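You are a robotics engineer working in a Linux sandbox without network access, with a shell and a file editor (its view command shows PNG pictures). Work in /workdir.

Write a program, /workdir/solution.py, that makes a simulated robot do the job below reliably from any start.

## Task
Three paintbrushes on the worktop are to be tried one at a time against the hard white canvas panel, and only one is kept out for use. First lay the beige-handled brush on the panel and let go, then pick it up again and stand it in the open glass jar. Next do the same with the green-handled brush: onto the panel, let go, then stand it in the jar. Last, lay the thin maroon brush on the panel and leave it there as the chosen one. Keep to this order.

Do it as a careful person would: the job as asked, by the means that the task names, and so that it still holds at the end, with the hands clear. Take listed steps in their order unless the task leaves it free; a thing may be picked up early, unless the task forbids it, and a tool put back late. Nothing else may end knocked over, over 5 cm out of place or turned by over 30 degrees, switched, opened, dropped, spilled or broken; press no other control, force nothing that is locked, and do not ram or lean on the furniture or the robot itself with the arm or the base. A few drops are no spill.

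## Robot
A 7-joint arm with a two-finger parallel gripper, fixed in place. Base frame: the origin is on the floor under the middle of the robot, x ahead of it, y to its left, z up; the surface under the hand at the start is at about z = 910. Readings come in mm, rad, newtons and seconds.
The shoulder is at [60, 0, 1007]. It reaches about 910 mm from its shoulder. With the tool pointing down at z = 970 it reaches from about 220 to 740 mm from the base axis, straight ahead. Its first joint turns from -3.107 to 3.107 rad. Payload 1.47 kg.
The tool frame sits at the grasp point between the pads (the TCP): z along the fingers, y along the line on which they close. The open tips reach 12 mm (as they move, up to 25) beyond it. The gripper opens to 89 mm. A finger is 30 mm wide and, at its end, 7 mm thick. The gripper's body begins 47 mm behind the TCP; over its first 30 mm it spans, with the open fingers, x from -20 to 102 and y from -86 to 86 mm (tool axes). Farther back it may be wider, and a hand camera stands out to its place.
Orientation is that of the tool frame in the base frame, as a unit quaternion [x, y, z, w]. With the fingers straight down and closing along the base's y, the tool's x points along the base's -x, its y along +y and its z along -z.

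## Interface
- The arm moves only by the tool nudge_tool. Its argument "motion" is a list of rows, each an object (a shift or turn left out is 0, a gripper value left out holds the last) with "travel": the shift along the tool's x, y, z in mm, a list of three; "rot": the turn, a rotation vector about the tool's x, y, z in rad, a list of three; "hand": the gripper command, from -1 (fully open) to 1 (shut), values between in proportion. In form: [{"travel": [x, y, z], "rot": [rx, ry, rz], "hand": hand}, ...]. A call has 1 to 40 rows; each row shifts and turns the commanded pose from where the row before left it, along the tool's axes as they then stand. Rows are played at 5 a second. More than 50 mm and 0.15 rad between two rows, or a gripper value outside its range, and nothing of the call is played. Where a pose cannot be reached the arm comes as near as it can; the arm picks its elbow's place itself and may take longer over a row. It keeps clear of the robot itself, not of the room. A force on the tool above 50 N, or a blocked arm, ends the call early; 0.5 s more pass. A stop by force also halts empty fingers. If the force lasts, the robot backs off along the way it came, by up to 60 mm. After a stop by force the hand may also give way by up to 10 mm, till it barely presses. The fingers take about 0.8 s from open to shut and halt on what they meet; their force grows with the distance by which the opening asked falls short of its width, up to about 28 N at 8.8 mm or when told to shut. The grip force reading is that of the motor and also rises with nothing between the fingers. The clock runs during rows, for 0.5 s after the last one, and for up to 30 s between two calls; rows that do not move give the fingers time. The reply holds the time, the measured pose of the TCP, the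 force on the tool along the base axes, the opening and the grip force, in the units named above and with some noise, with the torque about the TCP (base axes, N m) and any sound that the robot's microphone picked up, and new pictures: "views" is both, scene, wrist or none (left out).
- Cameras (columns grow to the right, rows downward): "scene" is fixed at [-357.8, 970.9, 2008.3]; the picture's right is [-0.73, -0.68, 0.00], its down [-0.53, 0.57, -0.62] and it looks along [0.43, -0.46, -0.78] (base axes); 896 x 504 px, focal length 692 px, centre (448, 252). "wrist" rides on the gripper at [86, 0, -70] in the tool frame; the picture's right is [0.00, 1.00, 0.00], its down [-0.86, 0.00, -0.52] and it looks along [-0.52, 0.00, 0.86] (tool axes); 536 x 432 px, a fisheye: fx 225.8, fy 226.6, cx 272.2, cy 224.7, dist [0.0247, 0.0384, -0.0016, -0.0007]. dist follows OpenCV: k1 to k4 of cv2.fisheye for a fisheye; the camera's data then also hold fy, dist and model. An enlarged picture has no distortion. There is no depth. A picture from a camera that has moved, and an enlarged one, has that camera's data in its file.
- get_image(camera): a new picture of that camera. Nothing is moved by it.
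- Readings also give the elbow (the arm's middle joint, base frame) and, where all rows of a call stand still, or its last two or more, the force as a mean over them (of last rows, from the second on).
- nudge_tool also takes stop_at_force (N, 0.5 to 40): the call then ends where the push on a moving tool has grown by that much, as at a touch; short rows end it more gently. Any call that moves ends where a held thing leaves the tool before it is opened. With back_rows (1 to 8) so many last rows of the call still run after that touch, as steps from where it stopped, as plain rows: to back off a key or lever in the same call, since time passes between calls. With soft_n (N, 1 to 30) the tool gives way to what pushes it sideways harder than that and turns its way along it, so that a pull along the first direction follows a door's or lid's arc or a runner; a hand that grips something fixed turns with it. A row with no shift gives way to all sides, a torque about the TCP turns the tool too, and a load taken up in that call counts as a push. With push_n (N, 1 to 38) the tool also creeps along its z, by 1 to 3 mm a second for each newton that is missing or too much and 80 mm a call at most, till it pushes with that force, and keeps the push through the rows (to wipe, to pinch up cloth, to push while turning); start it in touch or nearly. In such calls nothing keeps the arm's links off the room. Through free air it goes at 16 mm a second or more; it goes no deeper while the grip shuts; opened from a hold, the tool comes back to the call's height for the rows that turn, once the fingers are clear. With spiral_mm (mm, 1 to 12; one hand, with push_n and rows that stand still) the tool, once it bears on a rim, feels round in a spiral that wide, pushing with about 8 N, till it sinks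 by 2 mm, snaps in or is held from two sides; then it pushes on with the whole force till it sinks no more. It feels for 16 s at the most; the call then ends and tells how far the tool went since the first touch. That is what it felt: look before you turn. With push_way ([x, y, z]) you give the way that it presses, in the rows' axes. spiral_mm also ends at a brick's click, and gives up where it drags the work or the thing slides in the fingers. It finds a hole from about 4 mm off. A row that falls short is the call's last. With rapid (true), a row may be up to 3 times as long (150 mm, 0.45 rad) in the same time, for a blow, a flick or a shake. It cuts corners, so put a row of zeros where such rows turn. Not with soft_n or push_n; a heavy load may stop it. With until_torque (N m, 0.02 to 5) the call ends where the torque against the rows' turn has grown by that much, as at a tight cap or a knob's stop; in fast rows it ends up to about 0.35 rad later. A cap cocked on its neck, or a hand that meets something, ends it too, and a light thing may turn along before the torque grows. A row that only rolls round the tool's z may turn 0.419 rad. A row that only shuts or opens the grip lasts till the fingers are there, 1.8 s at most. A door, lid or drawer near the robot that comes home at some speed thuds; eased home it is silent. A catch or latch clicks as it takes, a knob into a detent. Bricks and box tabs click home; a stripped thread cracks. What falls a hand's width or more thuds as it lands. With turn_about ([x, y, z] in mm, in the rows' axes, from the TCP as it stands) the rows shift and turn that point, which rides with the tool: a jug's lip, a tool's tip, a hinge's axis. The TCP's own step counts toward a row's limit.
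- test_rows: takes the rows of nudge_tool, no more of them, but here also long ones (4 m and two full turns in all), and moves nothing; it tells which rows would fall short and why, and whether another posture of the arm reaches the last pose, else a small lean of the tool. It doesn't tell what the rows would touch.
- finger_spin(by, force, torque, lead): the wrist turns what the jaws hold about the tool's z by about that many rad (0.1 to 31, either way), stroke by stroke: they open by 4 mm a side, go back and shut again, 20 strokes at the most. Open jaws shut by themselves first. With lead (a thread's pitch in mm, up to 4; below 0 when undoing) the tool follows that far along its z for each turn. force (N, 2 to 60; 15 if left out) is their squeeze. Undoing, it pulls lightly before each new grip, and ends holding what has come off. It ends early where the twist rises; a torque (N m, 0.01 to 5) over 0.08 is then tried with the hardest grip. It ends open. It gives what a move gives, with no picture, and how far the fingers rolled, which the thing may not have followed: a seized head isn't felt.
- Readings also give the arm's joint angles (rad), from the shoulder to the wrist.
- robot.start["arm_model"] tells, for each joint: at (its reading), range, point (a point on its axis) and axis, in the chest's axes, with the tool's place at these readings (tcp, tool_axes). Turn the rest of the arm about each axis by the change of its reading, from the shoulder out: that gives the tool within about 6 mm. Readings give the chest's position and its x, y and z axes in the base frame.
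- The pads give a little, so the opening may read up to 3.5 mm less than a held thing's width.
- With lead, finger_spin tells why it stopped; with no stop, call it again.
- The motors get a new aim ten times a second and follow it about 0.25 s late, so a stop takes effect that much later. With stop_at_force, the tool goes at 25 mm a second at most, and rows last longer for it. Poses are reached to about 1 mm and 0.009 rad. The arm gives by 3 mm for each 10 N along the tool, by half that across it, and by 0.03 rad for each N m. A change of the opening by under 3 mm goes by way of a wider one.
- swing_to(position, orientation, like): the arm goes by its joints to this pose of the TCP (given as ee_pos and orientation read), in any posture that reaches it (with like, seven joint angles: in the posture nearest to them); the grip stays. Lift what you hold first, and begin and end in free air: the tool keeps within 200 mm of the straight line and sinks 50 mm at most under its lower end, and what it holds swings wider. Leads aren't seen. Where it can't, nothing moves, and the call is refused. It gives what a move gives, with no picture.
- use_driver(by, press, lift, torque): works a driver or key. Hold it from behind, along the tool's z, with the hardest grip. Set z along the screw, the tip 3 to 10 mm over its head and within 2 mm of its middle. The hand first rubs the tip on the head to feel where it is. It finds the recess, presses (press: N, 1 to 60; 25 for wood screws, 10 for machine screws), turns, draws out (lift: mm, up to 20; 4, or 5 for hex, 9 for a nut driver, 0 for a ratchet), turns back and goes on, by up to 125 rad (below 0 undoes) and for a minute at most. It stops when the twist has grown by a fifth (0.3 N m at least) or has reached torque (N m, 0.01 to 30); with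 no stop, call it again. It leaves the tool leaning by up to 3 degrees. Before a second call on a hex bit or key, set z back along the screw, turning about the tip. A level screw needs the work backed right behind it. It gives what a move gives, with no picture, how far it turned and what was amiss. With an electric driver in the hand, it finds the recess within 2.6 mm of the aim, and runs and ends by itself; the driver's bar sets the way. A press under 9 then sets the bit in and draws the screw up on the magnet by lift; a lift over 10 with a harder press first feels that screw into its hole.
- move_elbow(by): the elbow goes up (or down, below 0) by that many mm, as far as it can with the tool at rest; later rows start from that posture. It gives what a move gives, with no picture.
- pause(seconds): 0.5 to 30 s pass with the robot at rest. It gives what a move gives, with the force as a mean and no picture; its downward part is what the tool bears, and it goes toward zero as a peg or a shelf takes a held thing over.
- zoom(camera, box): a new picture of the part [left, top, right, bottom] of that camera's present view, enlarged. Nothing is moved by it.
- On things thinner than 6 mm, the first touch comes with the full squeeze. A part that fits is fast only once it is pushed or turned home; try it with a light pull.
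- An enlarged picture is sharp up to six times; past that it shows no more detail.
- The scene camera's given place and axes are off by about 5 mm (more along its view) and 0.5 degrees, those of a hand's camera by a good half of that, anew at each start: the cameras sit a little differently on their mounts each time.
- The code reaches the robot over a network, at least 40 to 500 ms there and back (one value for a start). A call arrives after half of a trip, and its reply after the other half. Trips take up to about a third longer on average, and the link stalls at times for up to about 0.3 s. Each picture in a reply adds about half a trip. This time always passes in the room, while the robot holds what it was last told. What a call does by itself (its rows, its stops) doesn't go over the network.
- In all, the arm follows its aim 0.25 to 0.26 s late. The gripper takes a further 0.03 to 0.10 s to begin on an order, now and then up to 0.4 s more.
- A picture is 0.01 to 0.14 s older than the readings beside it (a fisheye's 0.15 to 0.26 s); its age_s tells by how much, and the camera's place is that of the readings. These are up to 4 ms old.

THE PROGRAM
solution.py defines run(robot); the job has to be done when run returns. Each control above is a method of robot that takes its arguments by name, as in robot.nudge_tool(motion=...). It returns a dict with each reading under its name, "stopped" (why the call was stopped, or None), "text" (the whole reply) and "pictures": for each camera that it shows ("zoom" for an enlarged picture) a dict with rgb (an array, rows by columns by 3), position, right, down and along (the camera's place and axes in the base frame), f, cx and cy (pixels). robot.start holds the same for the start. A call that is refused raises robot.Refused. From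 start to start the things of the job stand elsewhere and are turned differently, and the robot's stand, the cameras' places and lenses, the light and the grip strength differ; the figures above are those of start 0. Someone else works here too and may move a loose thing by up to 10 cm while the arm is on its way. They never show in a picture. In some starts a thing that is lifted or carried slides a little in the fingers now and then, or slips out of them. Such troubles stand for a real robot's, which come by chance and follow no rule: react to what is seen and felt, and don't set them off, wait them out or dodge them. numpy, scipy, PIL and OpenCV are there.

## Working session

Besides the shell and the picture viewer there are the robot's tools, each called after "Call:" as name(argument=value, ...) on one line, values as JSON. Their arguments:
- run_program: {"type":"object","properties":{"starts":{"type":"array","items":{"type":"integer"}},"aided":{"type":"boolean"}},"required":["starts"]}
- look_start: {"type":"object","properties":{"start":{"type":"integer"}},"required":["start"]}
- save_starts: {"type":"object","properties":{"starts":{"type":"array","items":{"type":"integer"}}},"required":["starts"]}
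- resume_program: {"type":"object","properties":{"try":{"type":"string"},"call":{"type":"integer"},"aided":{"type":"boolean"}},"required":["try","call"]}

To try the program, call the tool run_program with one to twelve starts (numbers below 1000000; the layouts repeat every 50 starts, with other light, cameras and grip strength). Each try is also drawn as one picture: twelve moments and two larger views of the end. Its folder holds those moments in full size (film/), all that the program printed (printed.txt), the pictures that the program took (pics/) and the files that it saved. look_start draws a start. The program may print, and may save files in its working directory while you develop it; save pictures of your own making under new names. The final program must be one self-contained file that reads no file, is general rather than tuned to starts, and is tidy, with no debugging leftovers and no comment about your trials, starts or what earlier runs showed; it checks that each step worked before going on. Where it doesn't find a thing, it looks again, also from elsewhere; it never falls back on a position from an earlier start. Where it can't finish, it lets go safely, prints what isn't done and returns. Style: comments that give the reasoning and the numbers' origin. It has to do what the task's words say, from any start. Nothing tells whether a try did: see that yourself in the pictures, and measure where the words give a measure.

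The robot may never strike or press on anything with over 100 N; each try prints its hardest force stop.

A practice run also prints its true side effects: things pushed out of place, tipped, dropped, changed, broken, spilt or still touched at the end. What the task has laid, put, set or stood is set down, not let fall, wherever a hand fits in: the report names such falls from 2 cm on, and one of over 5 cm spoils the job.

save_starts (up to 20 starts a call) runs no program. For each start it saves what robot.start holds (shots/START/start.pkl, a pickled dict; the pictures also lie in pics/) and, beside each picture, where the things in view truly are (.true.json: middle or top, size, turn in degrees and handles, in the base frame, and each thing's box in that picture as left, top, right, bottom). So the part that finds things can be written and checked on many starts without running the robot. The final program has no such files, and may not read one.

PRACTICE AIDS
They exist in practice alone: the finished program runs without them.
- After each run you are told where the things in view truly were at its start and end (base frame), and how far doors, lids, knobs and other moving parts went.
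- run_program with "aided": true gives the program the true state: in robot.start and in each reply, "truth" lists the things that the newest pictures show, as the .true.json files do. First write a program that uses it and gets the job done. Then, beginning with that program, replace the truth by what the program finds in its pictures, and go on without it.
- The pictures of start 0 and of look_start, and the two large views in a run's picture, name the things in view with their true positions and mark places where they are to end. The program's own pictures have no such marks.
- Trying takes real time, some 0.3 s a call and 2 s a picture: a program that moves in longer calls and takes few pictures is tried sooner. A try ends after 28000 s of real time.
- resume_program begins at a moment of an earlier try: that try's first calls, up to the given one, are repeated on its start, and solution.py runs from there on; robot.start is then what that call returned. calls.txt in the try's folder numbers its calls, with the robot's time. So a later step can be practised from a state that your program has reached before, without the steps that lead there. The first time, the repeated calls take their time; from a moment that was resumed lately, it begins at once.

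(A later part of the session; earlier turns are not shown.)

View /workdir/dev/s1.png

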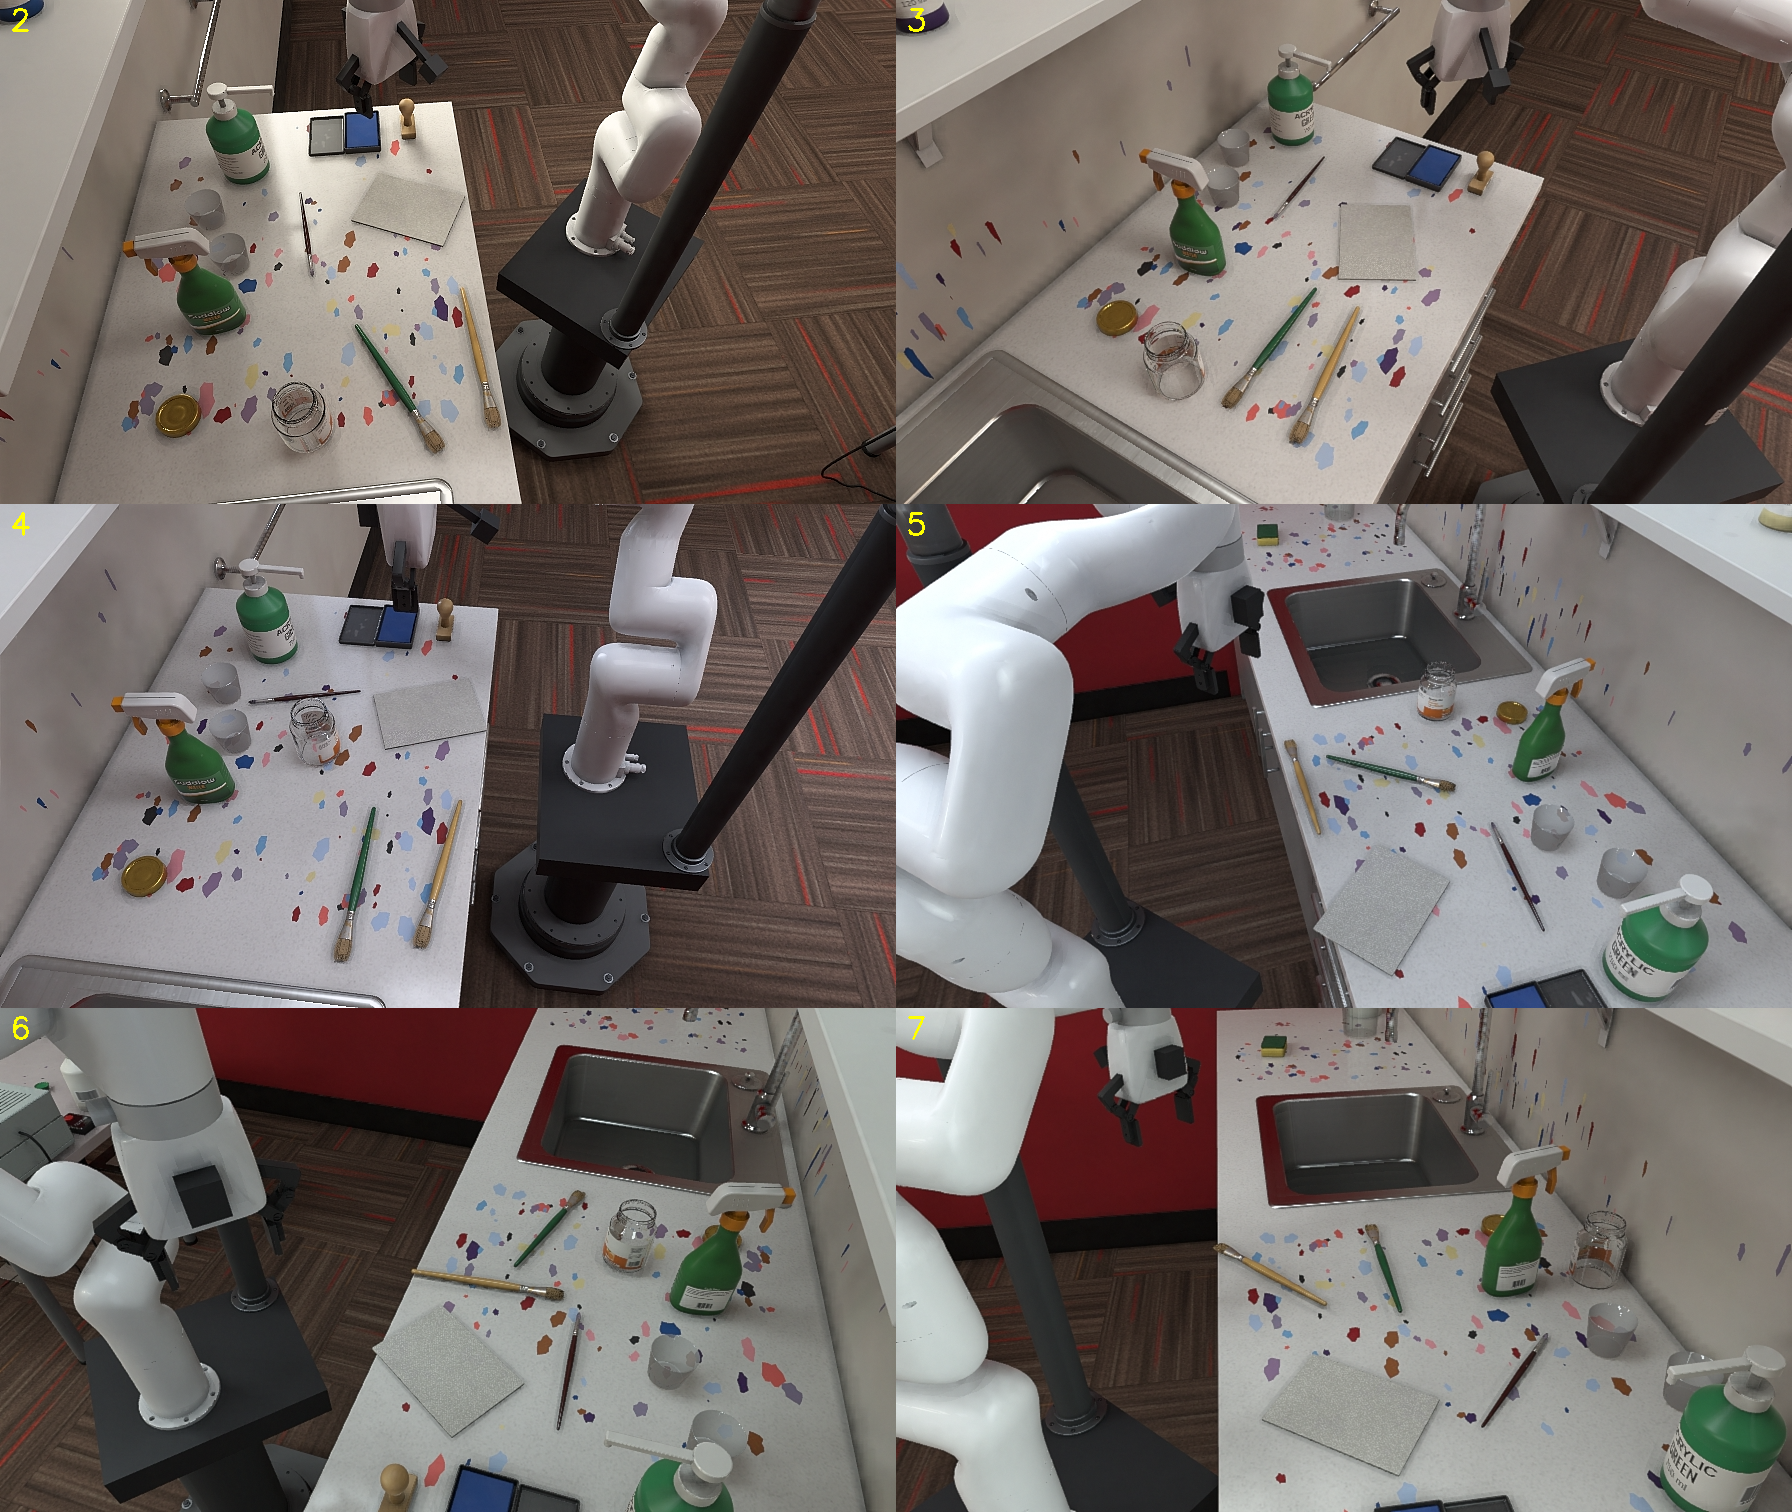

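View /workdir/dev/s2.png

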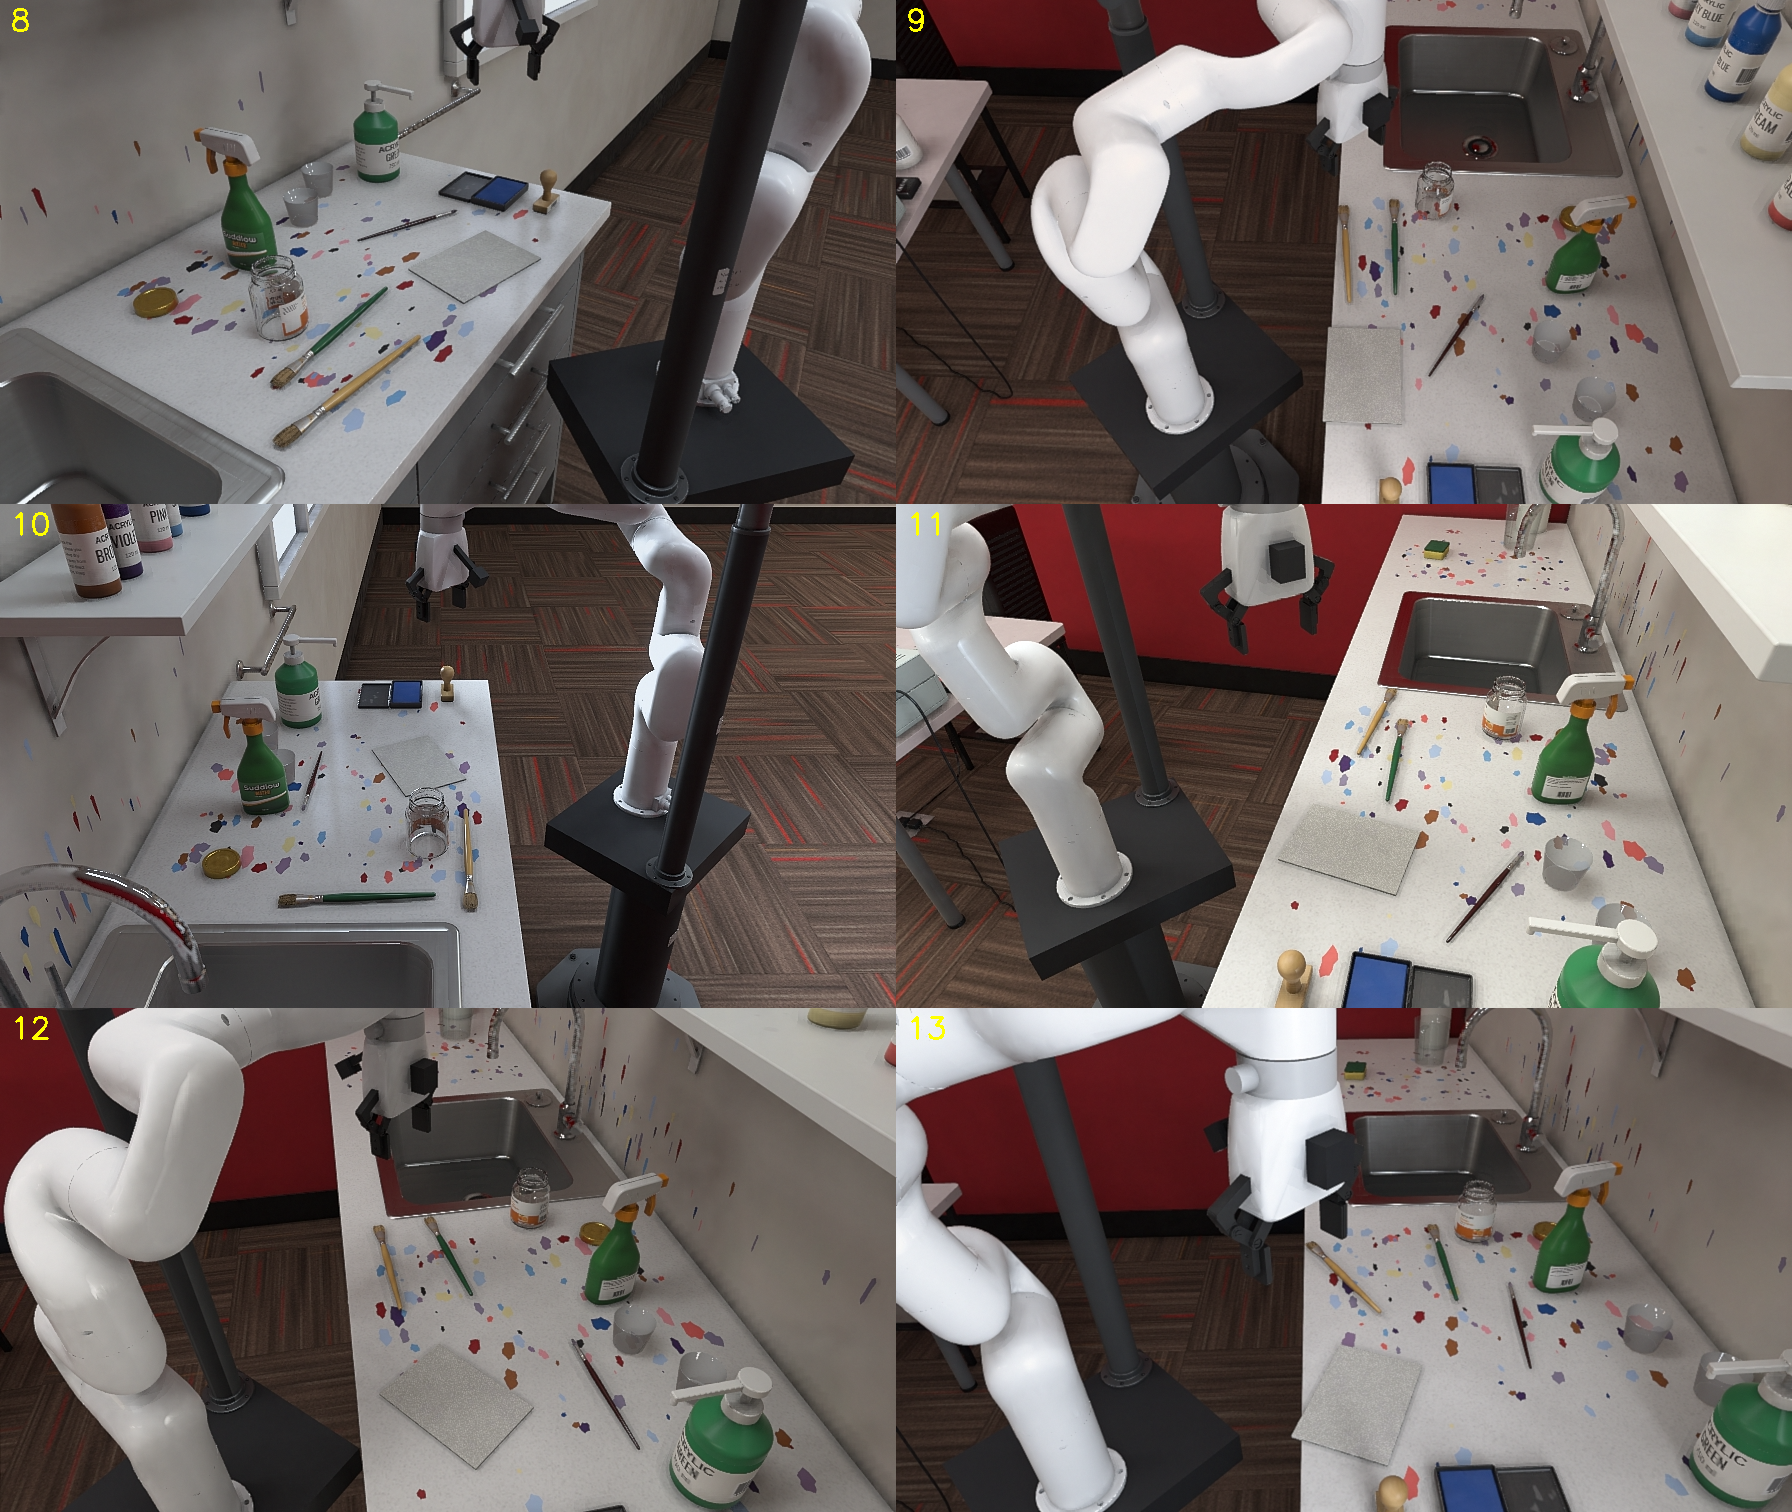

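View /workdir/dev/s3.png

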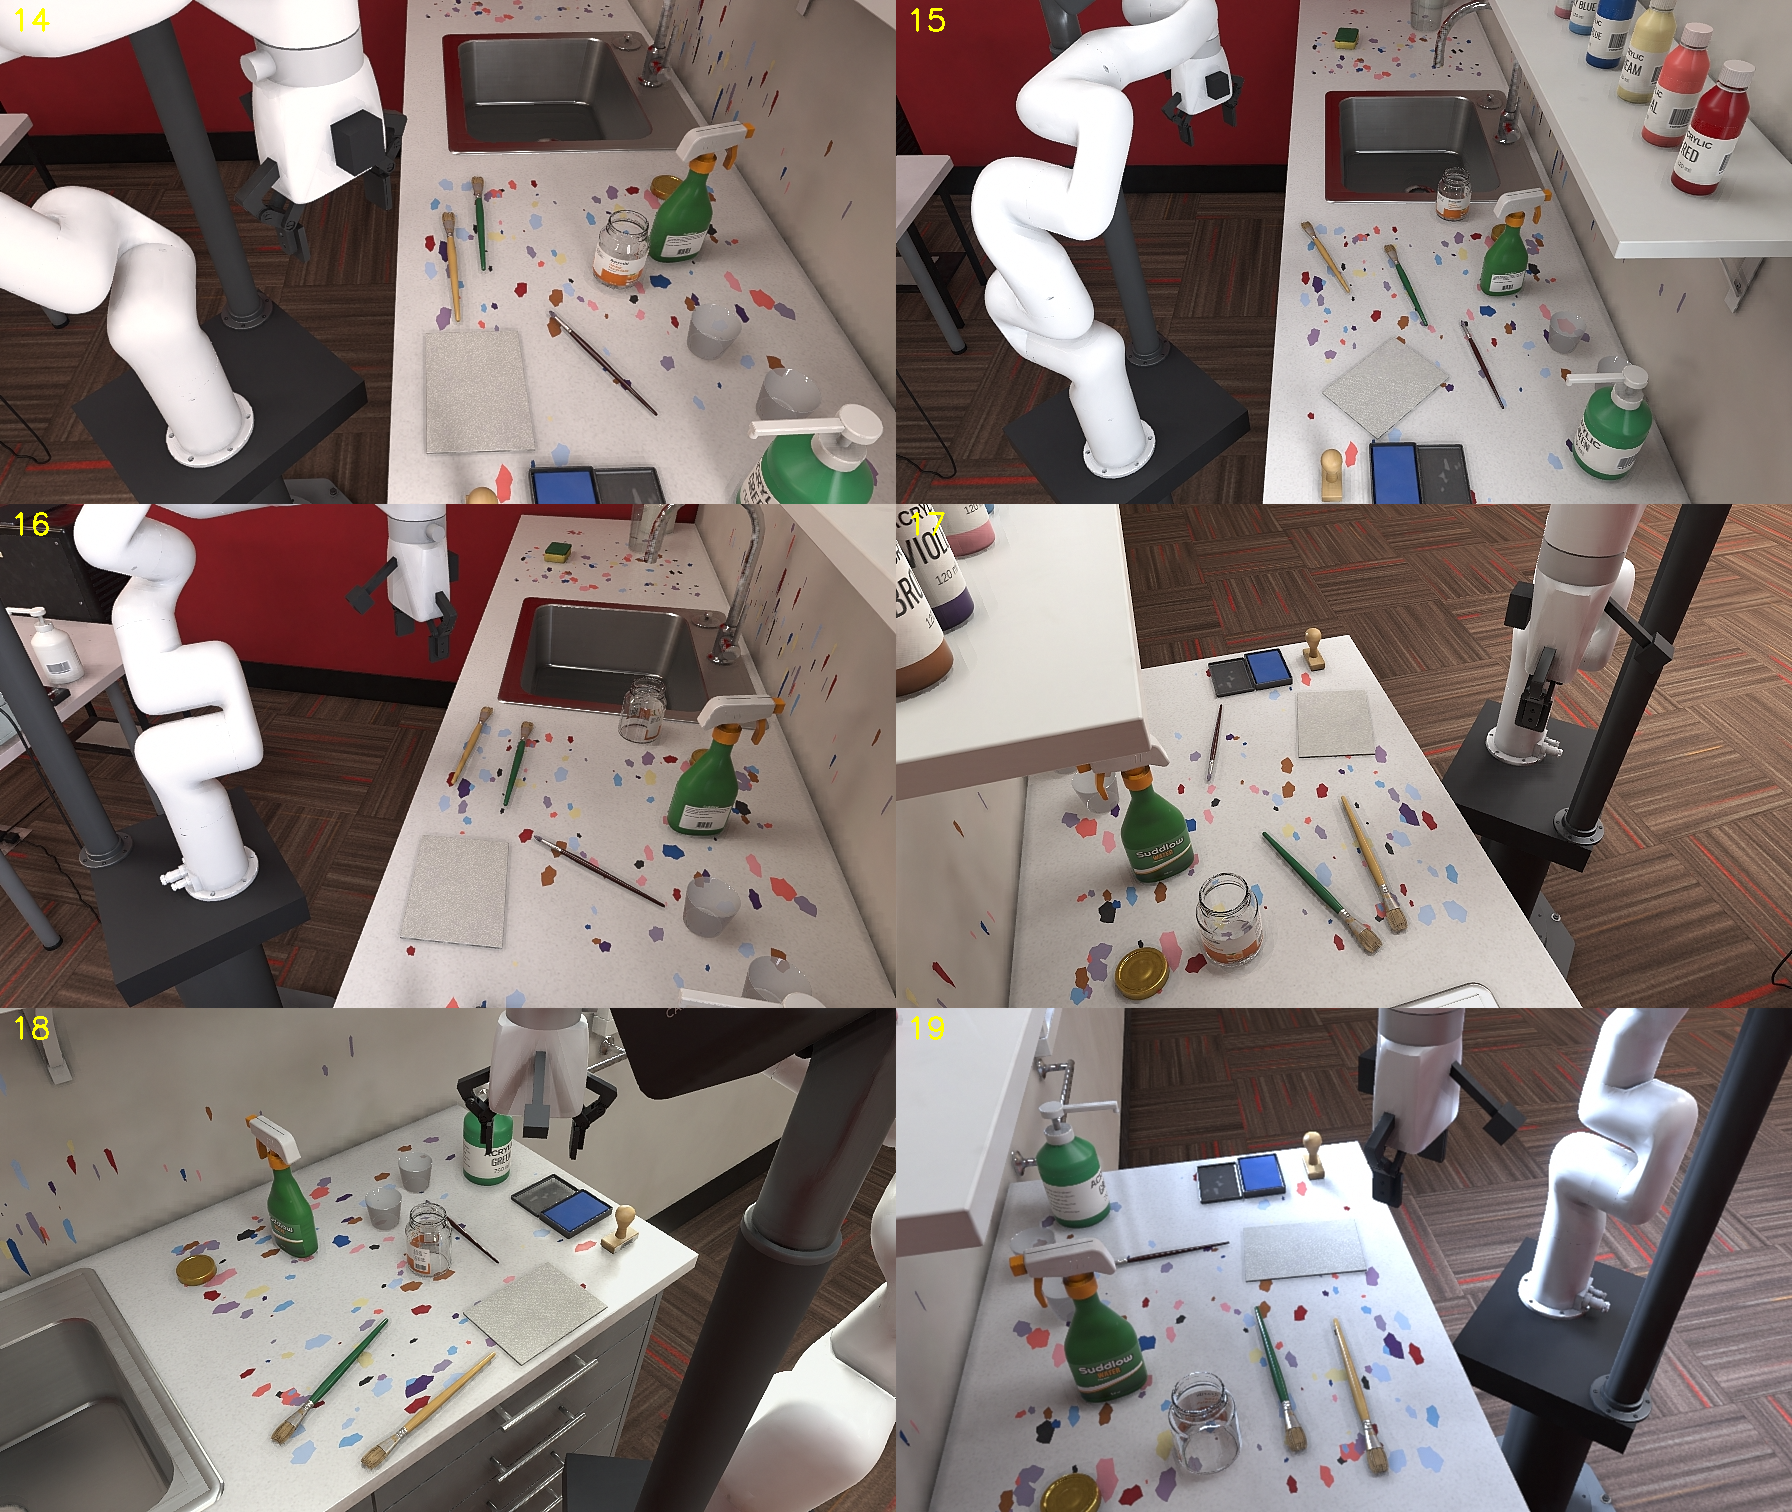

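```bash
cd /workdir; cat > solution.py <<'E'
import numpy as np, pickle, time
from scipy.spatial.transform import Rotation as Rot
def run(robot):
    S={'r':robot.start}
    log=[]
    def pose():
        r=S['r']; return np.array(r['ee_pos']),Rot.from_quat(r['orientation']).as_matrix()
    def go(p,R,hand=None,views=None,**k):
        p0,R0=pose()
        rv=Rot.from_matrix(R0.T@R).as_rotvec()
        n=int(max(1,np.ceil(max(np.linalg.norm(p-p0)/40,np.linalg.norm(rv)/0.14))))
        rows=[];Rc=R0
        for i in range(n):
            row={'travel':(Rc.T@(p-p0)/n).tolist(),'rot':(rv/n).tolist()}
            if hand is not None: row['hand']=hand
            rows.append(row);Rc=Rc@Rot.from_rotvec(rv/n).as_matrix()
        if views: k['views']=views
        r=robot.nudge_tool(motion=rows,**k);S['r']=r;log.append(r)
        print('go',np.round(p),'->',r['ee_pos'],r['stopped'],r['joint angles'],r['time_s'])
        return r
    def down(yaw,pitch=0):
        return Rot.from_euler('z',yaw,degrees=True).as_matrix()@np.diag([-1.,1,-1])@Rot.from_euler('y',pitch,degrees=True).as_matrix()
    r=go(np.array([300,330,1180.]),down(45,25),views='both')
    print(r['text']); print(r.keys())
    z=robot.zoom(camera='wrist',box=[134,100,402,316]);log.append(z);print(z['text'],z.keys(),{k:(v if k!='rgb' else v.shape) for k,v in z['pictures']['zoom'].items()})
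    z=robot.zoom(camera='wrist',box=[0,0,536,432]);log.append(z);print({k:(v if k!='rgb' else v.shape) for k,v in z['pictures']['zoom'].items()})
    z=robot.zoom(camera='wrist',box=[350,50,450,150]);log.append(z);print({k:(v if k!='rgb' else v.shape) for k,v in z['pictures']['zoom'].items()})
    z=robot.zoom(camera='scene',box=[224,160,560,440]);log.append(z);print({k:(v if k!='rgb' else v.shape) for k,v in z['pictures']['zoom'].items()})
    z=robot.zoom(camera='scene',box=[265,230,414,314]);log.append(z);print({k:(v if k!='rgb' else v.shape) for k,v in z['pictures']['zoom'].items()})
    r=go(np.array([260,540,1130.]),down(65,25),views='both')
    z=robot.zoom(camera='wrist',box=[134,100,402,316]);log.append(z)
    r=go(np.array([110,530,1060.]),down(40,25),views='wrist')
    z=robot.zoom(camera='wrist',box=[104,70,432,336]);log.append(z)
    t=robot.test_rows(motion=[{'travel':[-500,0,0]}]);print(t)
    t=robot.test_rows(motion=[{'travel':[-20,0,0]}]);print(t)
    r=robot.move_elbow(by=-60);print(r['text']);S['r']=r
    r=go(np.array([200,400,1160.]),down(40,0))
    print(r['elbow'])
    g=robot.get_image(camera='scene');print(g.keys(),g['text'])
    pickle.dump(log,open('log.pkl','wb'))
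E
```

```text
(no output)
```

Call:
run_program(starts=[0], aided=true)

```text
start 0: the program ran to its end; ended at 12 s after 15 calls; force stops 0; side effects: none; picture: runs/003_start0/film.png
truly, at the start (base frame, mm): flat paintbrush middle [91.0, 490.0, 917.0], turned 130.0 degrees; small canvas panel middle [304.0, 317.0, 912.0], turned -154.0 degrees; brush jar top [319.0, 538.0, 914.0], turned 53.0 degrees; flat paintbrush middle [116.0, 579.0, 917.0], turned 126.0 degrees; short maroon paintbrush middle [484.0, 439.0, 914.0], turned 174.0 degrees; rubber stamp middle [426.0, 108.0, 949.0], turned -45.0 degrees; ink pad middle [515.0, 203.0, 918.0], turned -45.0 degrees
truly, at the end (base frame, mm): flat paintbrush middle [91.0, 490.0, 917.0], turned 130.0 degrees; small canvas panel middle [304.0, 317.0, 912.0], turned -154.0 degrees; brush jar top [319.0, 538.0, 914.0], turned 53.0 degrees; flat paintbrush middle [116.0, 579.0, 917.0], turned 126.0 degrees; short maroon paintbrush middle [484.0, 439.0, 914.0], turned 174.0 degrees; glass jar middle [319.0, 538.0, 961.0], turned 53.0 degrees; water mister middle [370.0, 646.0, 1022.0], turned -125.0 degrees; water mister trigger middle [387.0, 671.0, 1090.0], turned to -0.0 degrees (shut 0.0, open 20.0); mixing cup middle [514.0, 578.0, 936.0], turned 135.0 degrees; rubber stamp middle [426.0, 108.0, 949.0], turned -45.0 degrees; ink pad middle [515.0, 203.0, 918.0], turned -45.0 degrees
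truly, parts that move: water mister trigger turns from 0 (shut) to 20 (open) degrees: -0 at the start, -0 to -0 on the way, -0 at the end; green paint pump head slides from 0 (shut) to 20 (open) mm: -0 at the start, -0 to -0 on the way, -0 at the end
5.0, 667.0, 1113.0], 'now': -0.0, 'shut_open': [0.0, 20.0]}, {'name': 'lid', 'centre': [283.0, 778.0, 917.0], 'size': [61.0, 61.0, 14.0], 'yaw': 135.0, 'tilt': 0, 'foot_top_z': [910.0, 924.0]}, {'name': 'mixing cup', 'centre': [514.0, 578.0, 936.0], 'size': [62.0, 60.0, 52.0], 'yaw': 135.0, 'tilt': 0, 'foot_top_z': [910.0, 962.0]}], 'pictures': {}}
{'stopped': None, 'text': 'every row is in reach', 'every row is in reach': '', 'truth': [{'name': 'flat paintbrush', 'centre': [91.0, 490.0, 917.0], 'size': [240.0, 22.0, 14.0], 'yaw': 130.0, 'tilt': 0, 'foot_top_z': [909.0, 925.0]}, {'name': 'small canvas panel', 'centre': [304.0, 317.0, 912.0], 'size': [127.0, 178.0, 4.0], 'yaw': -154.0, 'tilt': 0, 'foot_top_z': [910.0, 914.0]}, {'name': 'brush jar', 'top': [319.0, 538.0, 914.0], 'size': [49.0, 49.0], 'yaw': 53.0}, {'name': 'flat paintbrush', 'centre': [116.0, 579.0, 917.0], 'size': [240.0, 22.0, 14.0], 'yaw': 126.0, 'tilt': 0, 'foot_top_z': [909.0, 925.0]}, {'name': 'short maroon paintbrush', 'centre': [484.0, 439.0, 914.0], 'size': [200.0, 9.0, 9.0], 'yaw': 174.0, 'tilt': 1, 'foot_top_z': [908.0, 921.0]}, {'name': 'glass jar', 'centre': [319.0, 538.0, 961.0], 'size': [72.0, 72.0, 103.0], 'yaw': 53.0, 'tilt': 0, 'foot_top_z': [910.0, 1013.0]}, {'name': 'water mister', 'centre': [370.0, 646.0, 1022.0], 'size': [99.0, 52.0, 225.0], 'yaw': -125.0, 'tilt': 0, 'foot_top_z': [910.0, 1135.0]}, {'name': 'water mister trigger', 'centre': [387.0, 671.0, 1090.0], 'handles': [[391.0, 676.0, 1085.0]], 'moves': 'turns', 'axis': [-0.82, 0.57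, 0.0], 'pivot': [385.0, 667.0, 1113.0], 'now': -0.0, 'shut_open': [0.0, 20.0]}, {'name': 'lid', 'centre': [283.0, 778.0, 917.0], 'size': [61.0, 61.0, 14.0], 'yaw': 135.0, 'tilt': 0, 'foot_top_z': [910.0, 924.0]}, {'name': 'mixing cup', 'centre': [514.0, 578.0, 936.0], 'size': [62.0, 60.0, 52.0], 'yaw': 135.0, 'tilt': 0, 'foot_top_z': [910.0, 962.0]}], 'pictures': {}}
time_s: 9.3
ee_pos: [109.5, 532.3, 1060.7]
orientation: [-0.334, 0.917, -0.073, -0.205]
force: [-0.8, -0.3, -0.4]
ft_torque: [0.02, 0.01, 0.01]
opening: 88.7
gripper_force: 0.0
joint angles: [1.923, 0.967, -1.517, 0.913, 1.189, 2.311, -2.826]
elbow: [24.9, 246.0, 1171.8]
chest position: [-0.3, 0.1, 1006.9]
chest axes: [[1.0, 0.0001, 0.0], [-0.0001, 1.0, 0.0], [0.0, 0.0, 1.0]]
go [ 200.  400. 1160.] -> [199.5, 398.6, 1158.9] None [2.194, -0.23, -0.81, 1.646, -0.169, 1.653, -2.459] 11.8
[109.4, -2.4, 1302.1]
dict_keys(['stopped', 'text', 'taken', 'truth', 'pictures']) taken
```

```bash
cd /workdir; ls -R runs/003_start0; cat runs/003_start0/calls.txt; cut -c1-900 runs/003_start0/printed.txt | head -60
```

```text
runs/003_start0:
calls.txt
film
film.png
log.pkl
pics
printed.txt
solution.py

runs/003_start0/film:
00_0s.png
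01_0s.png
02_3s.png
03_3s.png
04_5s.png
05_5s.png
06_12s.png
07_12s.png
08_12s.png
09_12s.png
10_12s.png
11_12s.png

runs/003_start0/pics:
000_scene.json
000_scene.png
000_wrist.json
000_wrist.png
001_scene.json
001_scene.png
001_wrist.json
001_wrist.png
002_zoom.json
002_zoom.png
003_zoom.json
003_zoom.png
004_zoom.json
004_zoom.png
005_zoom.json
005_zoom.png
006_zoom.json
006_zoom.png
007_scene.json
007_scene.png
007_wrist.json
007_wrist.png
008_zoom.json
008_zoom.png
009_wrist.json
009_wrist.png
010_zoom.json
010_zoom.png
016_scene.json
016_scene.png
1 2.7 s nudge_tool
2 2.9 s zoom
3 3.1 s zoom
4 3.2 s zoom
5 3.4 s zoom
6 3.5 s zoom
7 4.8 s nudge_tool
8 5.0 s zoom
9 7.0 s nudge_tool
10 7.2 s zoom
11 7.3 s test_rows
12 7.4 s test_rows
13 9.3 s move_elbow
14 11.8 s nudge_tool
15 11.9 s get_image
go [ 300.  330. 1180.] -> [301.1, 329.8, 1182.7] None [1.117, 0.298, -0.3, 1.012, 0.127, 2.279, -3.056] 2.7
time_s: 2.7
ee_pos: [301.1, 329.8, 1182.7]
orientation: [-0.373, 0.902, -0.084, -0.2]
force: [-0.4, -0.5, 0.7]
ft_torque: [-0.03, 0.0, -0.01]
opening: 88.7
gripper_force: 0.0
joint angles: [1.117, 0.298, -0.3, 1.012, 0.127, 2.279, -3.056]
elbow: [134.2, 114.2, 1268.5]
joints allow a turn about the tool's z of: [6.283, 0.0]
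chest position: [-0.3, 0.1, 1006.9]
chest axes: [[1.0, 0.0, 0.0], [0.0, 1.0, 0.0], [0.0, 0.0, 1.0]]
dict_keys(['stopped', 'text', 'time_s', 'ee_pos', 'orientation', 'force', 'ft_torque', 'opening', 'gripper_force', 'joint angles', 'elbow', "joints allow a turn about the tool's z of", 'chest position', 'chest axes', 'truth', 'pictures'])
1.62 times; it has an f, cx and cy of its own dict_keys(['stopped', 'text', '1.62 times; it has an f, cx and cy of its own', 'truth', 'pictures']) {'position': array([ 266.5,  294.8, 1281.8]), 'right': array([-0.7064,  0.7078, -0.0017]), 'down': array([0.704 , 0.7027, 0.1031]), 'along': array([ 0.0742,  0.0716, -0.9947]), 'f': 364.8, 'cx': 278.3, 'cy': 305.7, 'age_s': 0.187, 'rgb': (536, 536, 3)}
{'position': array([ 266.5,  294.8, 1281.8]), 'right': array([-0.7063,  0.7079, -0.0017]), 'down': array([0.704 , 0.7027, 0.1031]), 'along': array([ 0.0743,  0.0716, -0.9947]), 'f': 125.0, 'cx': 267.8, 'cy': 267.8, 'age_s': 0.18, 'rgb': (536, 536, 3)}
{'position': array([ 266.5,  294.8, 1281.8]), 'right': array([-0.7064,  0.7078, -0.0017]), 'down': array([0.704 , 0.7027, 0.1031]), 'along': array([ 0.0743,  0.0716, -0.9947]), 'f': 648.1, 'cx': -240.0, 'cy': 762.4, 'age_s': 0.176, 'rgb': (536, 536, 3)}
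{'position': array([-357.8,  970.9, 2008.3]), 'right': array([-0.731 , -0.6824,  0.    ]), 'down': array([-0.5329,  0.5708, -0.6247]), 'along': array([ 0.4263, -0.4567, -0.7808]), 'f': 1246.3, 'cx': 548.8, 'cy': 165.6, 'age_s': 0.078, 'rgb': (504, 896, 3)}
{'position': array([-357.8,  970.9, 2008.3]), 'right': array([-0.731 , -0.6824,  0.    ]), 'down': array([-0.5329,  0.5708, -0.6247]), 'along': array([ 0.4263, -0.4567, -0.7808]), 'f': 4154.2, 'cx': 1099.0, 'cy': 132.0, 'age_s': 0.084, 'rgb': (504, 896, 3)}
go [ 260.  540. 1130.] -> [282.6, 415.1, 1157.6] None [1.077, 0.784, -0.192, 0.276, 0.215, 2.515, -3.016] 4.8
go [ 110.  530. 1060.] -> [109.2, 532.0, 1061.6] None [1.461, 0.567, -0.195, 0.991, 0.363, 1.948, -2.489] 7.0
{'stopped': None, 'text': 'would fall short: row 1 (row 1: the arm is stretched; short by 437.0 mm and 0.0 rad; no clear posture reaches the last pose from here)', 'would fall short': 'row 1 (row 1: the arm is stretched; short by 437.0 mm and 0.0 rad; no clear posture reaches the last pose from here)', 'truth': [{'name': 'flat paintbrush', 'centre': [91.0, 490.0, 917.0], 'size': [240.0, 22.0, 14.0], 'yaw': 130.0, 'tilt': 0, 'foot_top_z': [909.0, 925.0]}, {'name': 'small canvas panel', 'centre': [304.0, 317.0, 912.0], 'size': [127.0, 178.0, 4.0], 'yaw': -154.0, 'tilt': 0, 'foot_top_z': [910.0, 914.0]}, {'name': 'brush jar', 'top': [319.0, 538.0, 914.0], 'size': [49.0, 49.0], 'yaw': 53.0}, {'name': 'flat paintbrush', 'centre': [116.0, 579.0, 917.0], 'size': [240.0, 22.0, 14.0], 'yaw': 126.0, 'tilt': 0, 'foot_top_z': [909.0, 925.0]}, {'name': 'short maroon paintbrush', 'centre': [484.0, 439
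{'stopped': None, 'text': 'every row is in reach', 'every row is in reach': '', 'truth': [{'name': 'flat paintbrush', 'centre': [91.0, 490.0, 917.0], 'size': [240.0, 22.0, 14.0], 'yaw': 130.0, 'tilt': 0, 'foot_top_z': [909.0, 925.0]}, {'name': 'small canvas panel', 'centre': [304.0, 317.0, 912.0], 'size': [127.0, 178.0, 4.0], 'yaw': -154.0, 'tilt': 0, 'foot_top_z': [910.0, 914.0]}, {'name': 'brush jar', 'top': [319.0, 538.0, 914.0], 'size': [49.0, 49.0], 'yaw': 53.0}, {'name': 'flat paintbrush', 'centre': [116.0, 579.0, 917.0], 'size': [240.0, 22.0, 14.0], 'yaw': 126.0, 'tilt': 0, 'foot_top_z': [909.0, 925.0]}, {'name': 'short maroon paintbrush', 'centre': [484.0, 439.0, 914.0], 'size': [200.0, 9.0, 9.0], 'yaw': 174.0, 'tilt': 1, 'foot_top_z': [908.0, 921.0]}, {'name': 'glass jar', 'centre': [319.0, 538.0, 961.0], 'size': [72.0, 72.0, 103.0], 'yaw': 53.0, 'tilt': 0, 'foot_top_z': [910.0,
time_s: 9.3
ee_pos: [109.5, 532.3, 1060.7]
orientation: [-0.334, 0.917, -0.073, -0.205]
force: [-0.8, -0.3, -0.4]
ft_torque: [0.02, 0.01, 0.01]
opening: 88.7
gripper_force: 0.0
joint angles: [1.923, 0.967, -1.517, 0.913, 1.189, 2.311, -2.826]
elbow: [24.9, 246.0, 1171.8]
chest position: [-0.3, 0.1, 1006.9]
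chest axes: [[1.0, 0.0001, 0.0], [-0.0001, 1.0, 0.0], [0.0, 0.0, 1.0]]
go [ 200.  400. 1160.] -> [199.5, 398.6, 1158.9] None [2.194, -0.23, -0.81, 1.646, -0.169, 1.653, -2.459] 11.8
[109.4, -2.4, 1302.1]
dict_keys(['stopped', 'text', 'taken', 'truth', 'pictures']) taken
```

View /workdir/runs/003_start0/film.png

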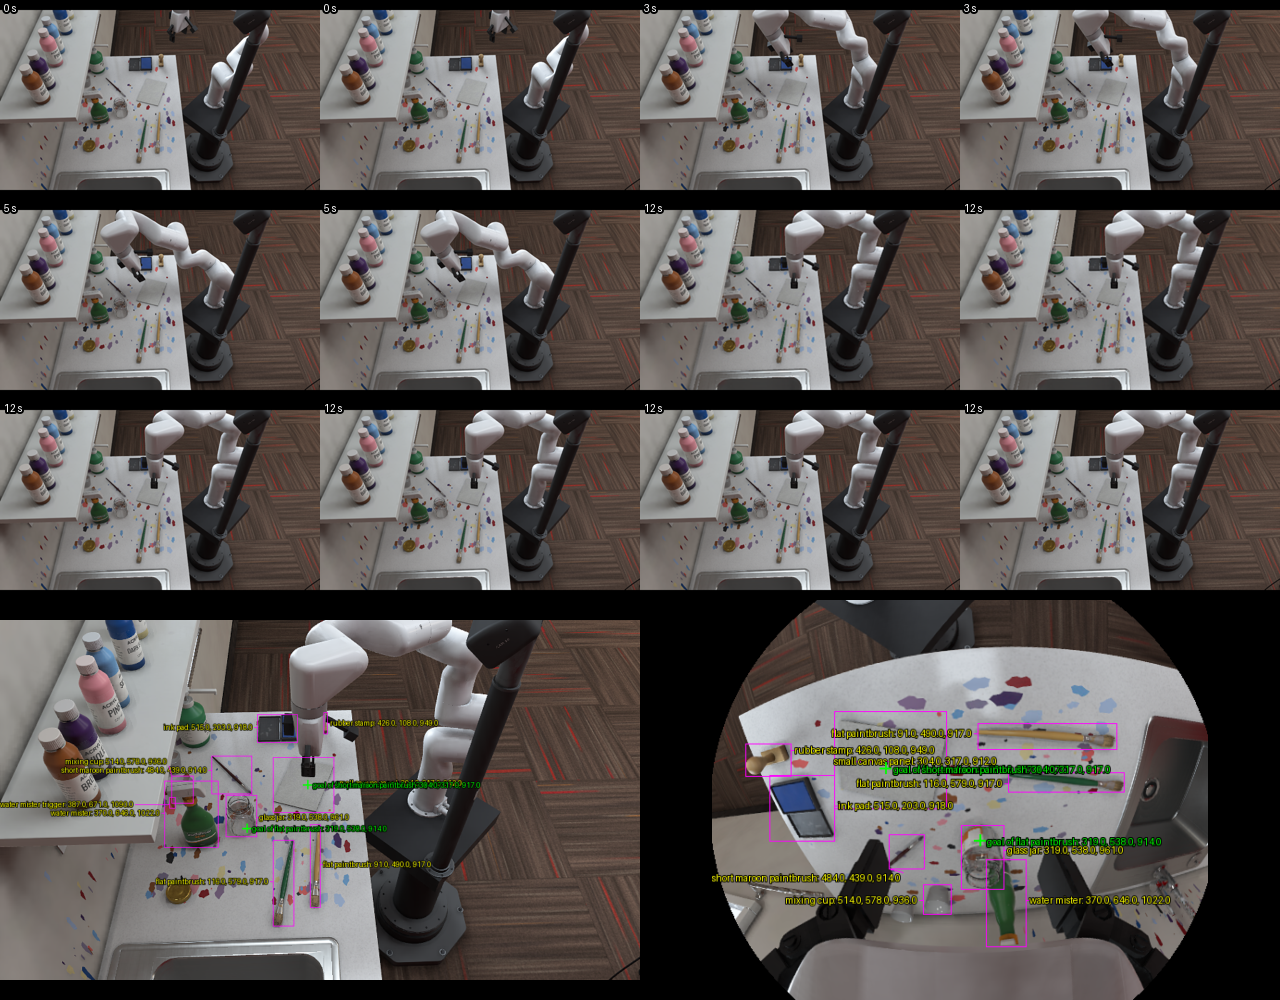

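```bash
cd /workdir; cat > dev/mont.py <<'E'
import sys,cv2,numpy as np
def mont(ims,out,cols=3,H=None):
    ims=[cv2.imread(f) if isinstance(f,str) else f for f in ims]
    if H: ims=[cv2.resize(i,(int(i.shape[1]*H/i.shape[0]),H),interpolation=cv2.INTER_AREA if H<i.shape[0] else cv2.INTER_CUBIC) for i in ims]
    h=max(i.shape[0] for i in ims);w=max(i.shape[1] for i in ims)
    ims=[cv2.copyMakeBorder(i,0,h-i.shape[0],0,w-i.shape[1],cv2.BORDER_CONSTANT) for i in ims]
    while len(ims)%cols: ims.append(np.zeros_like(ims[0]))
    cv2.imwrite(out,np.vstack([np.hstack(ims[k:k+cols]) for k in range(0,len(ims),cols)]))
if __name__=='__main__':
    mont(sys.argv[3:],sys.argv[1],int(sys.argv[2]))
E
cd runs/003_start0/pics; python3 ../../../dev/mont.py ../../../dev/m.png 3 001_wrist.png 002_zoom.png 004_zoom.png 008_zoom.png 009_wrist.png 010_zoom.png;  python3 ../../../dev/mont.py ../../../dev/m2.png 2 005_zoom.png 006_zoom.png
```

```text
(no output)
```

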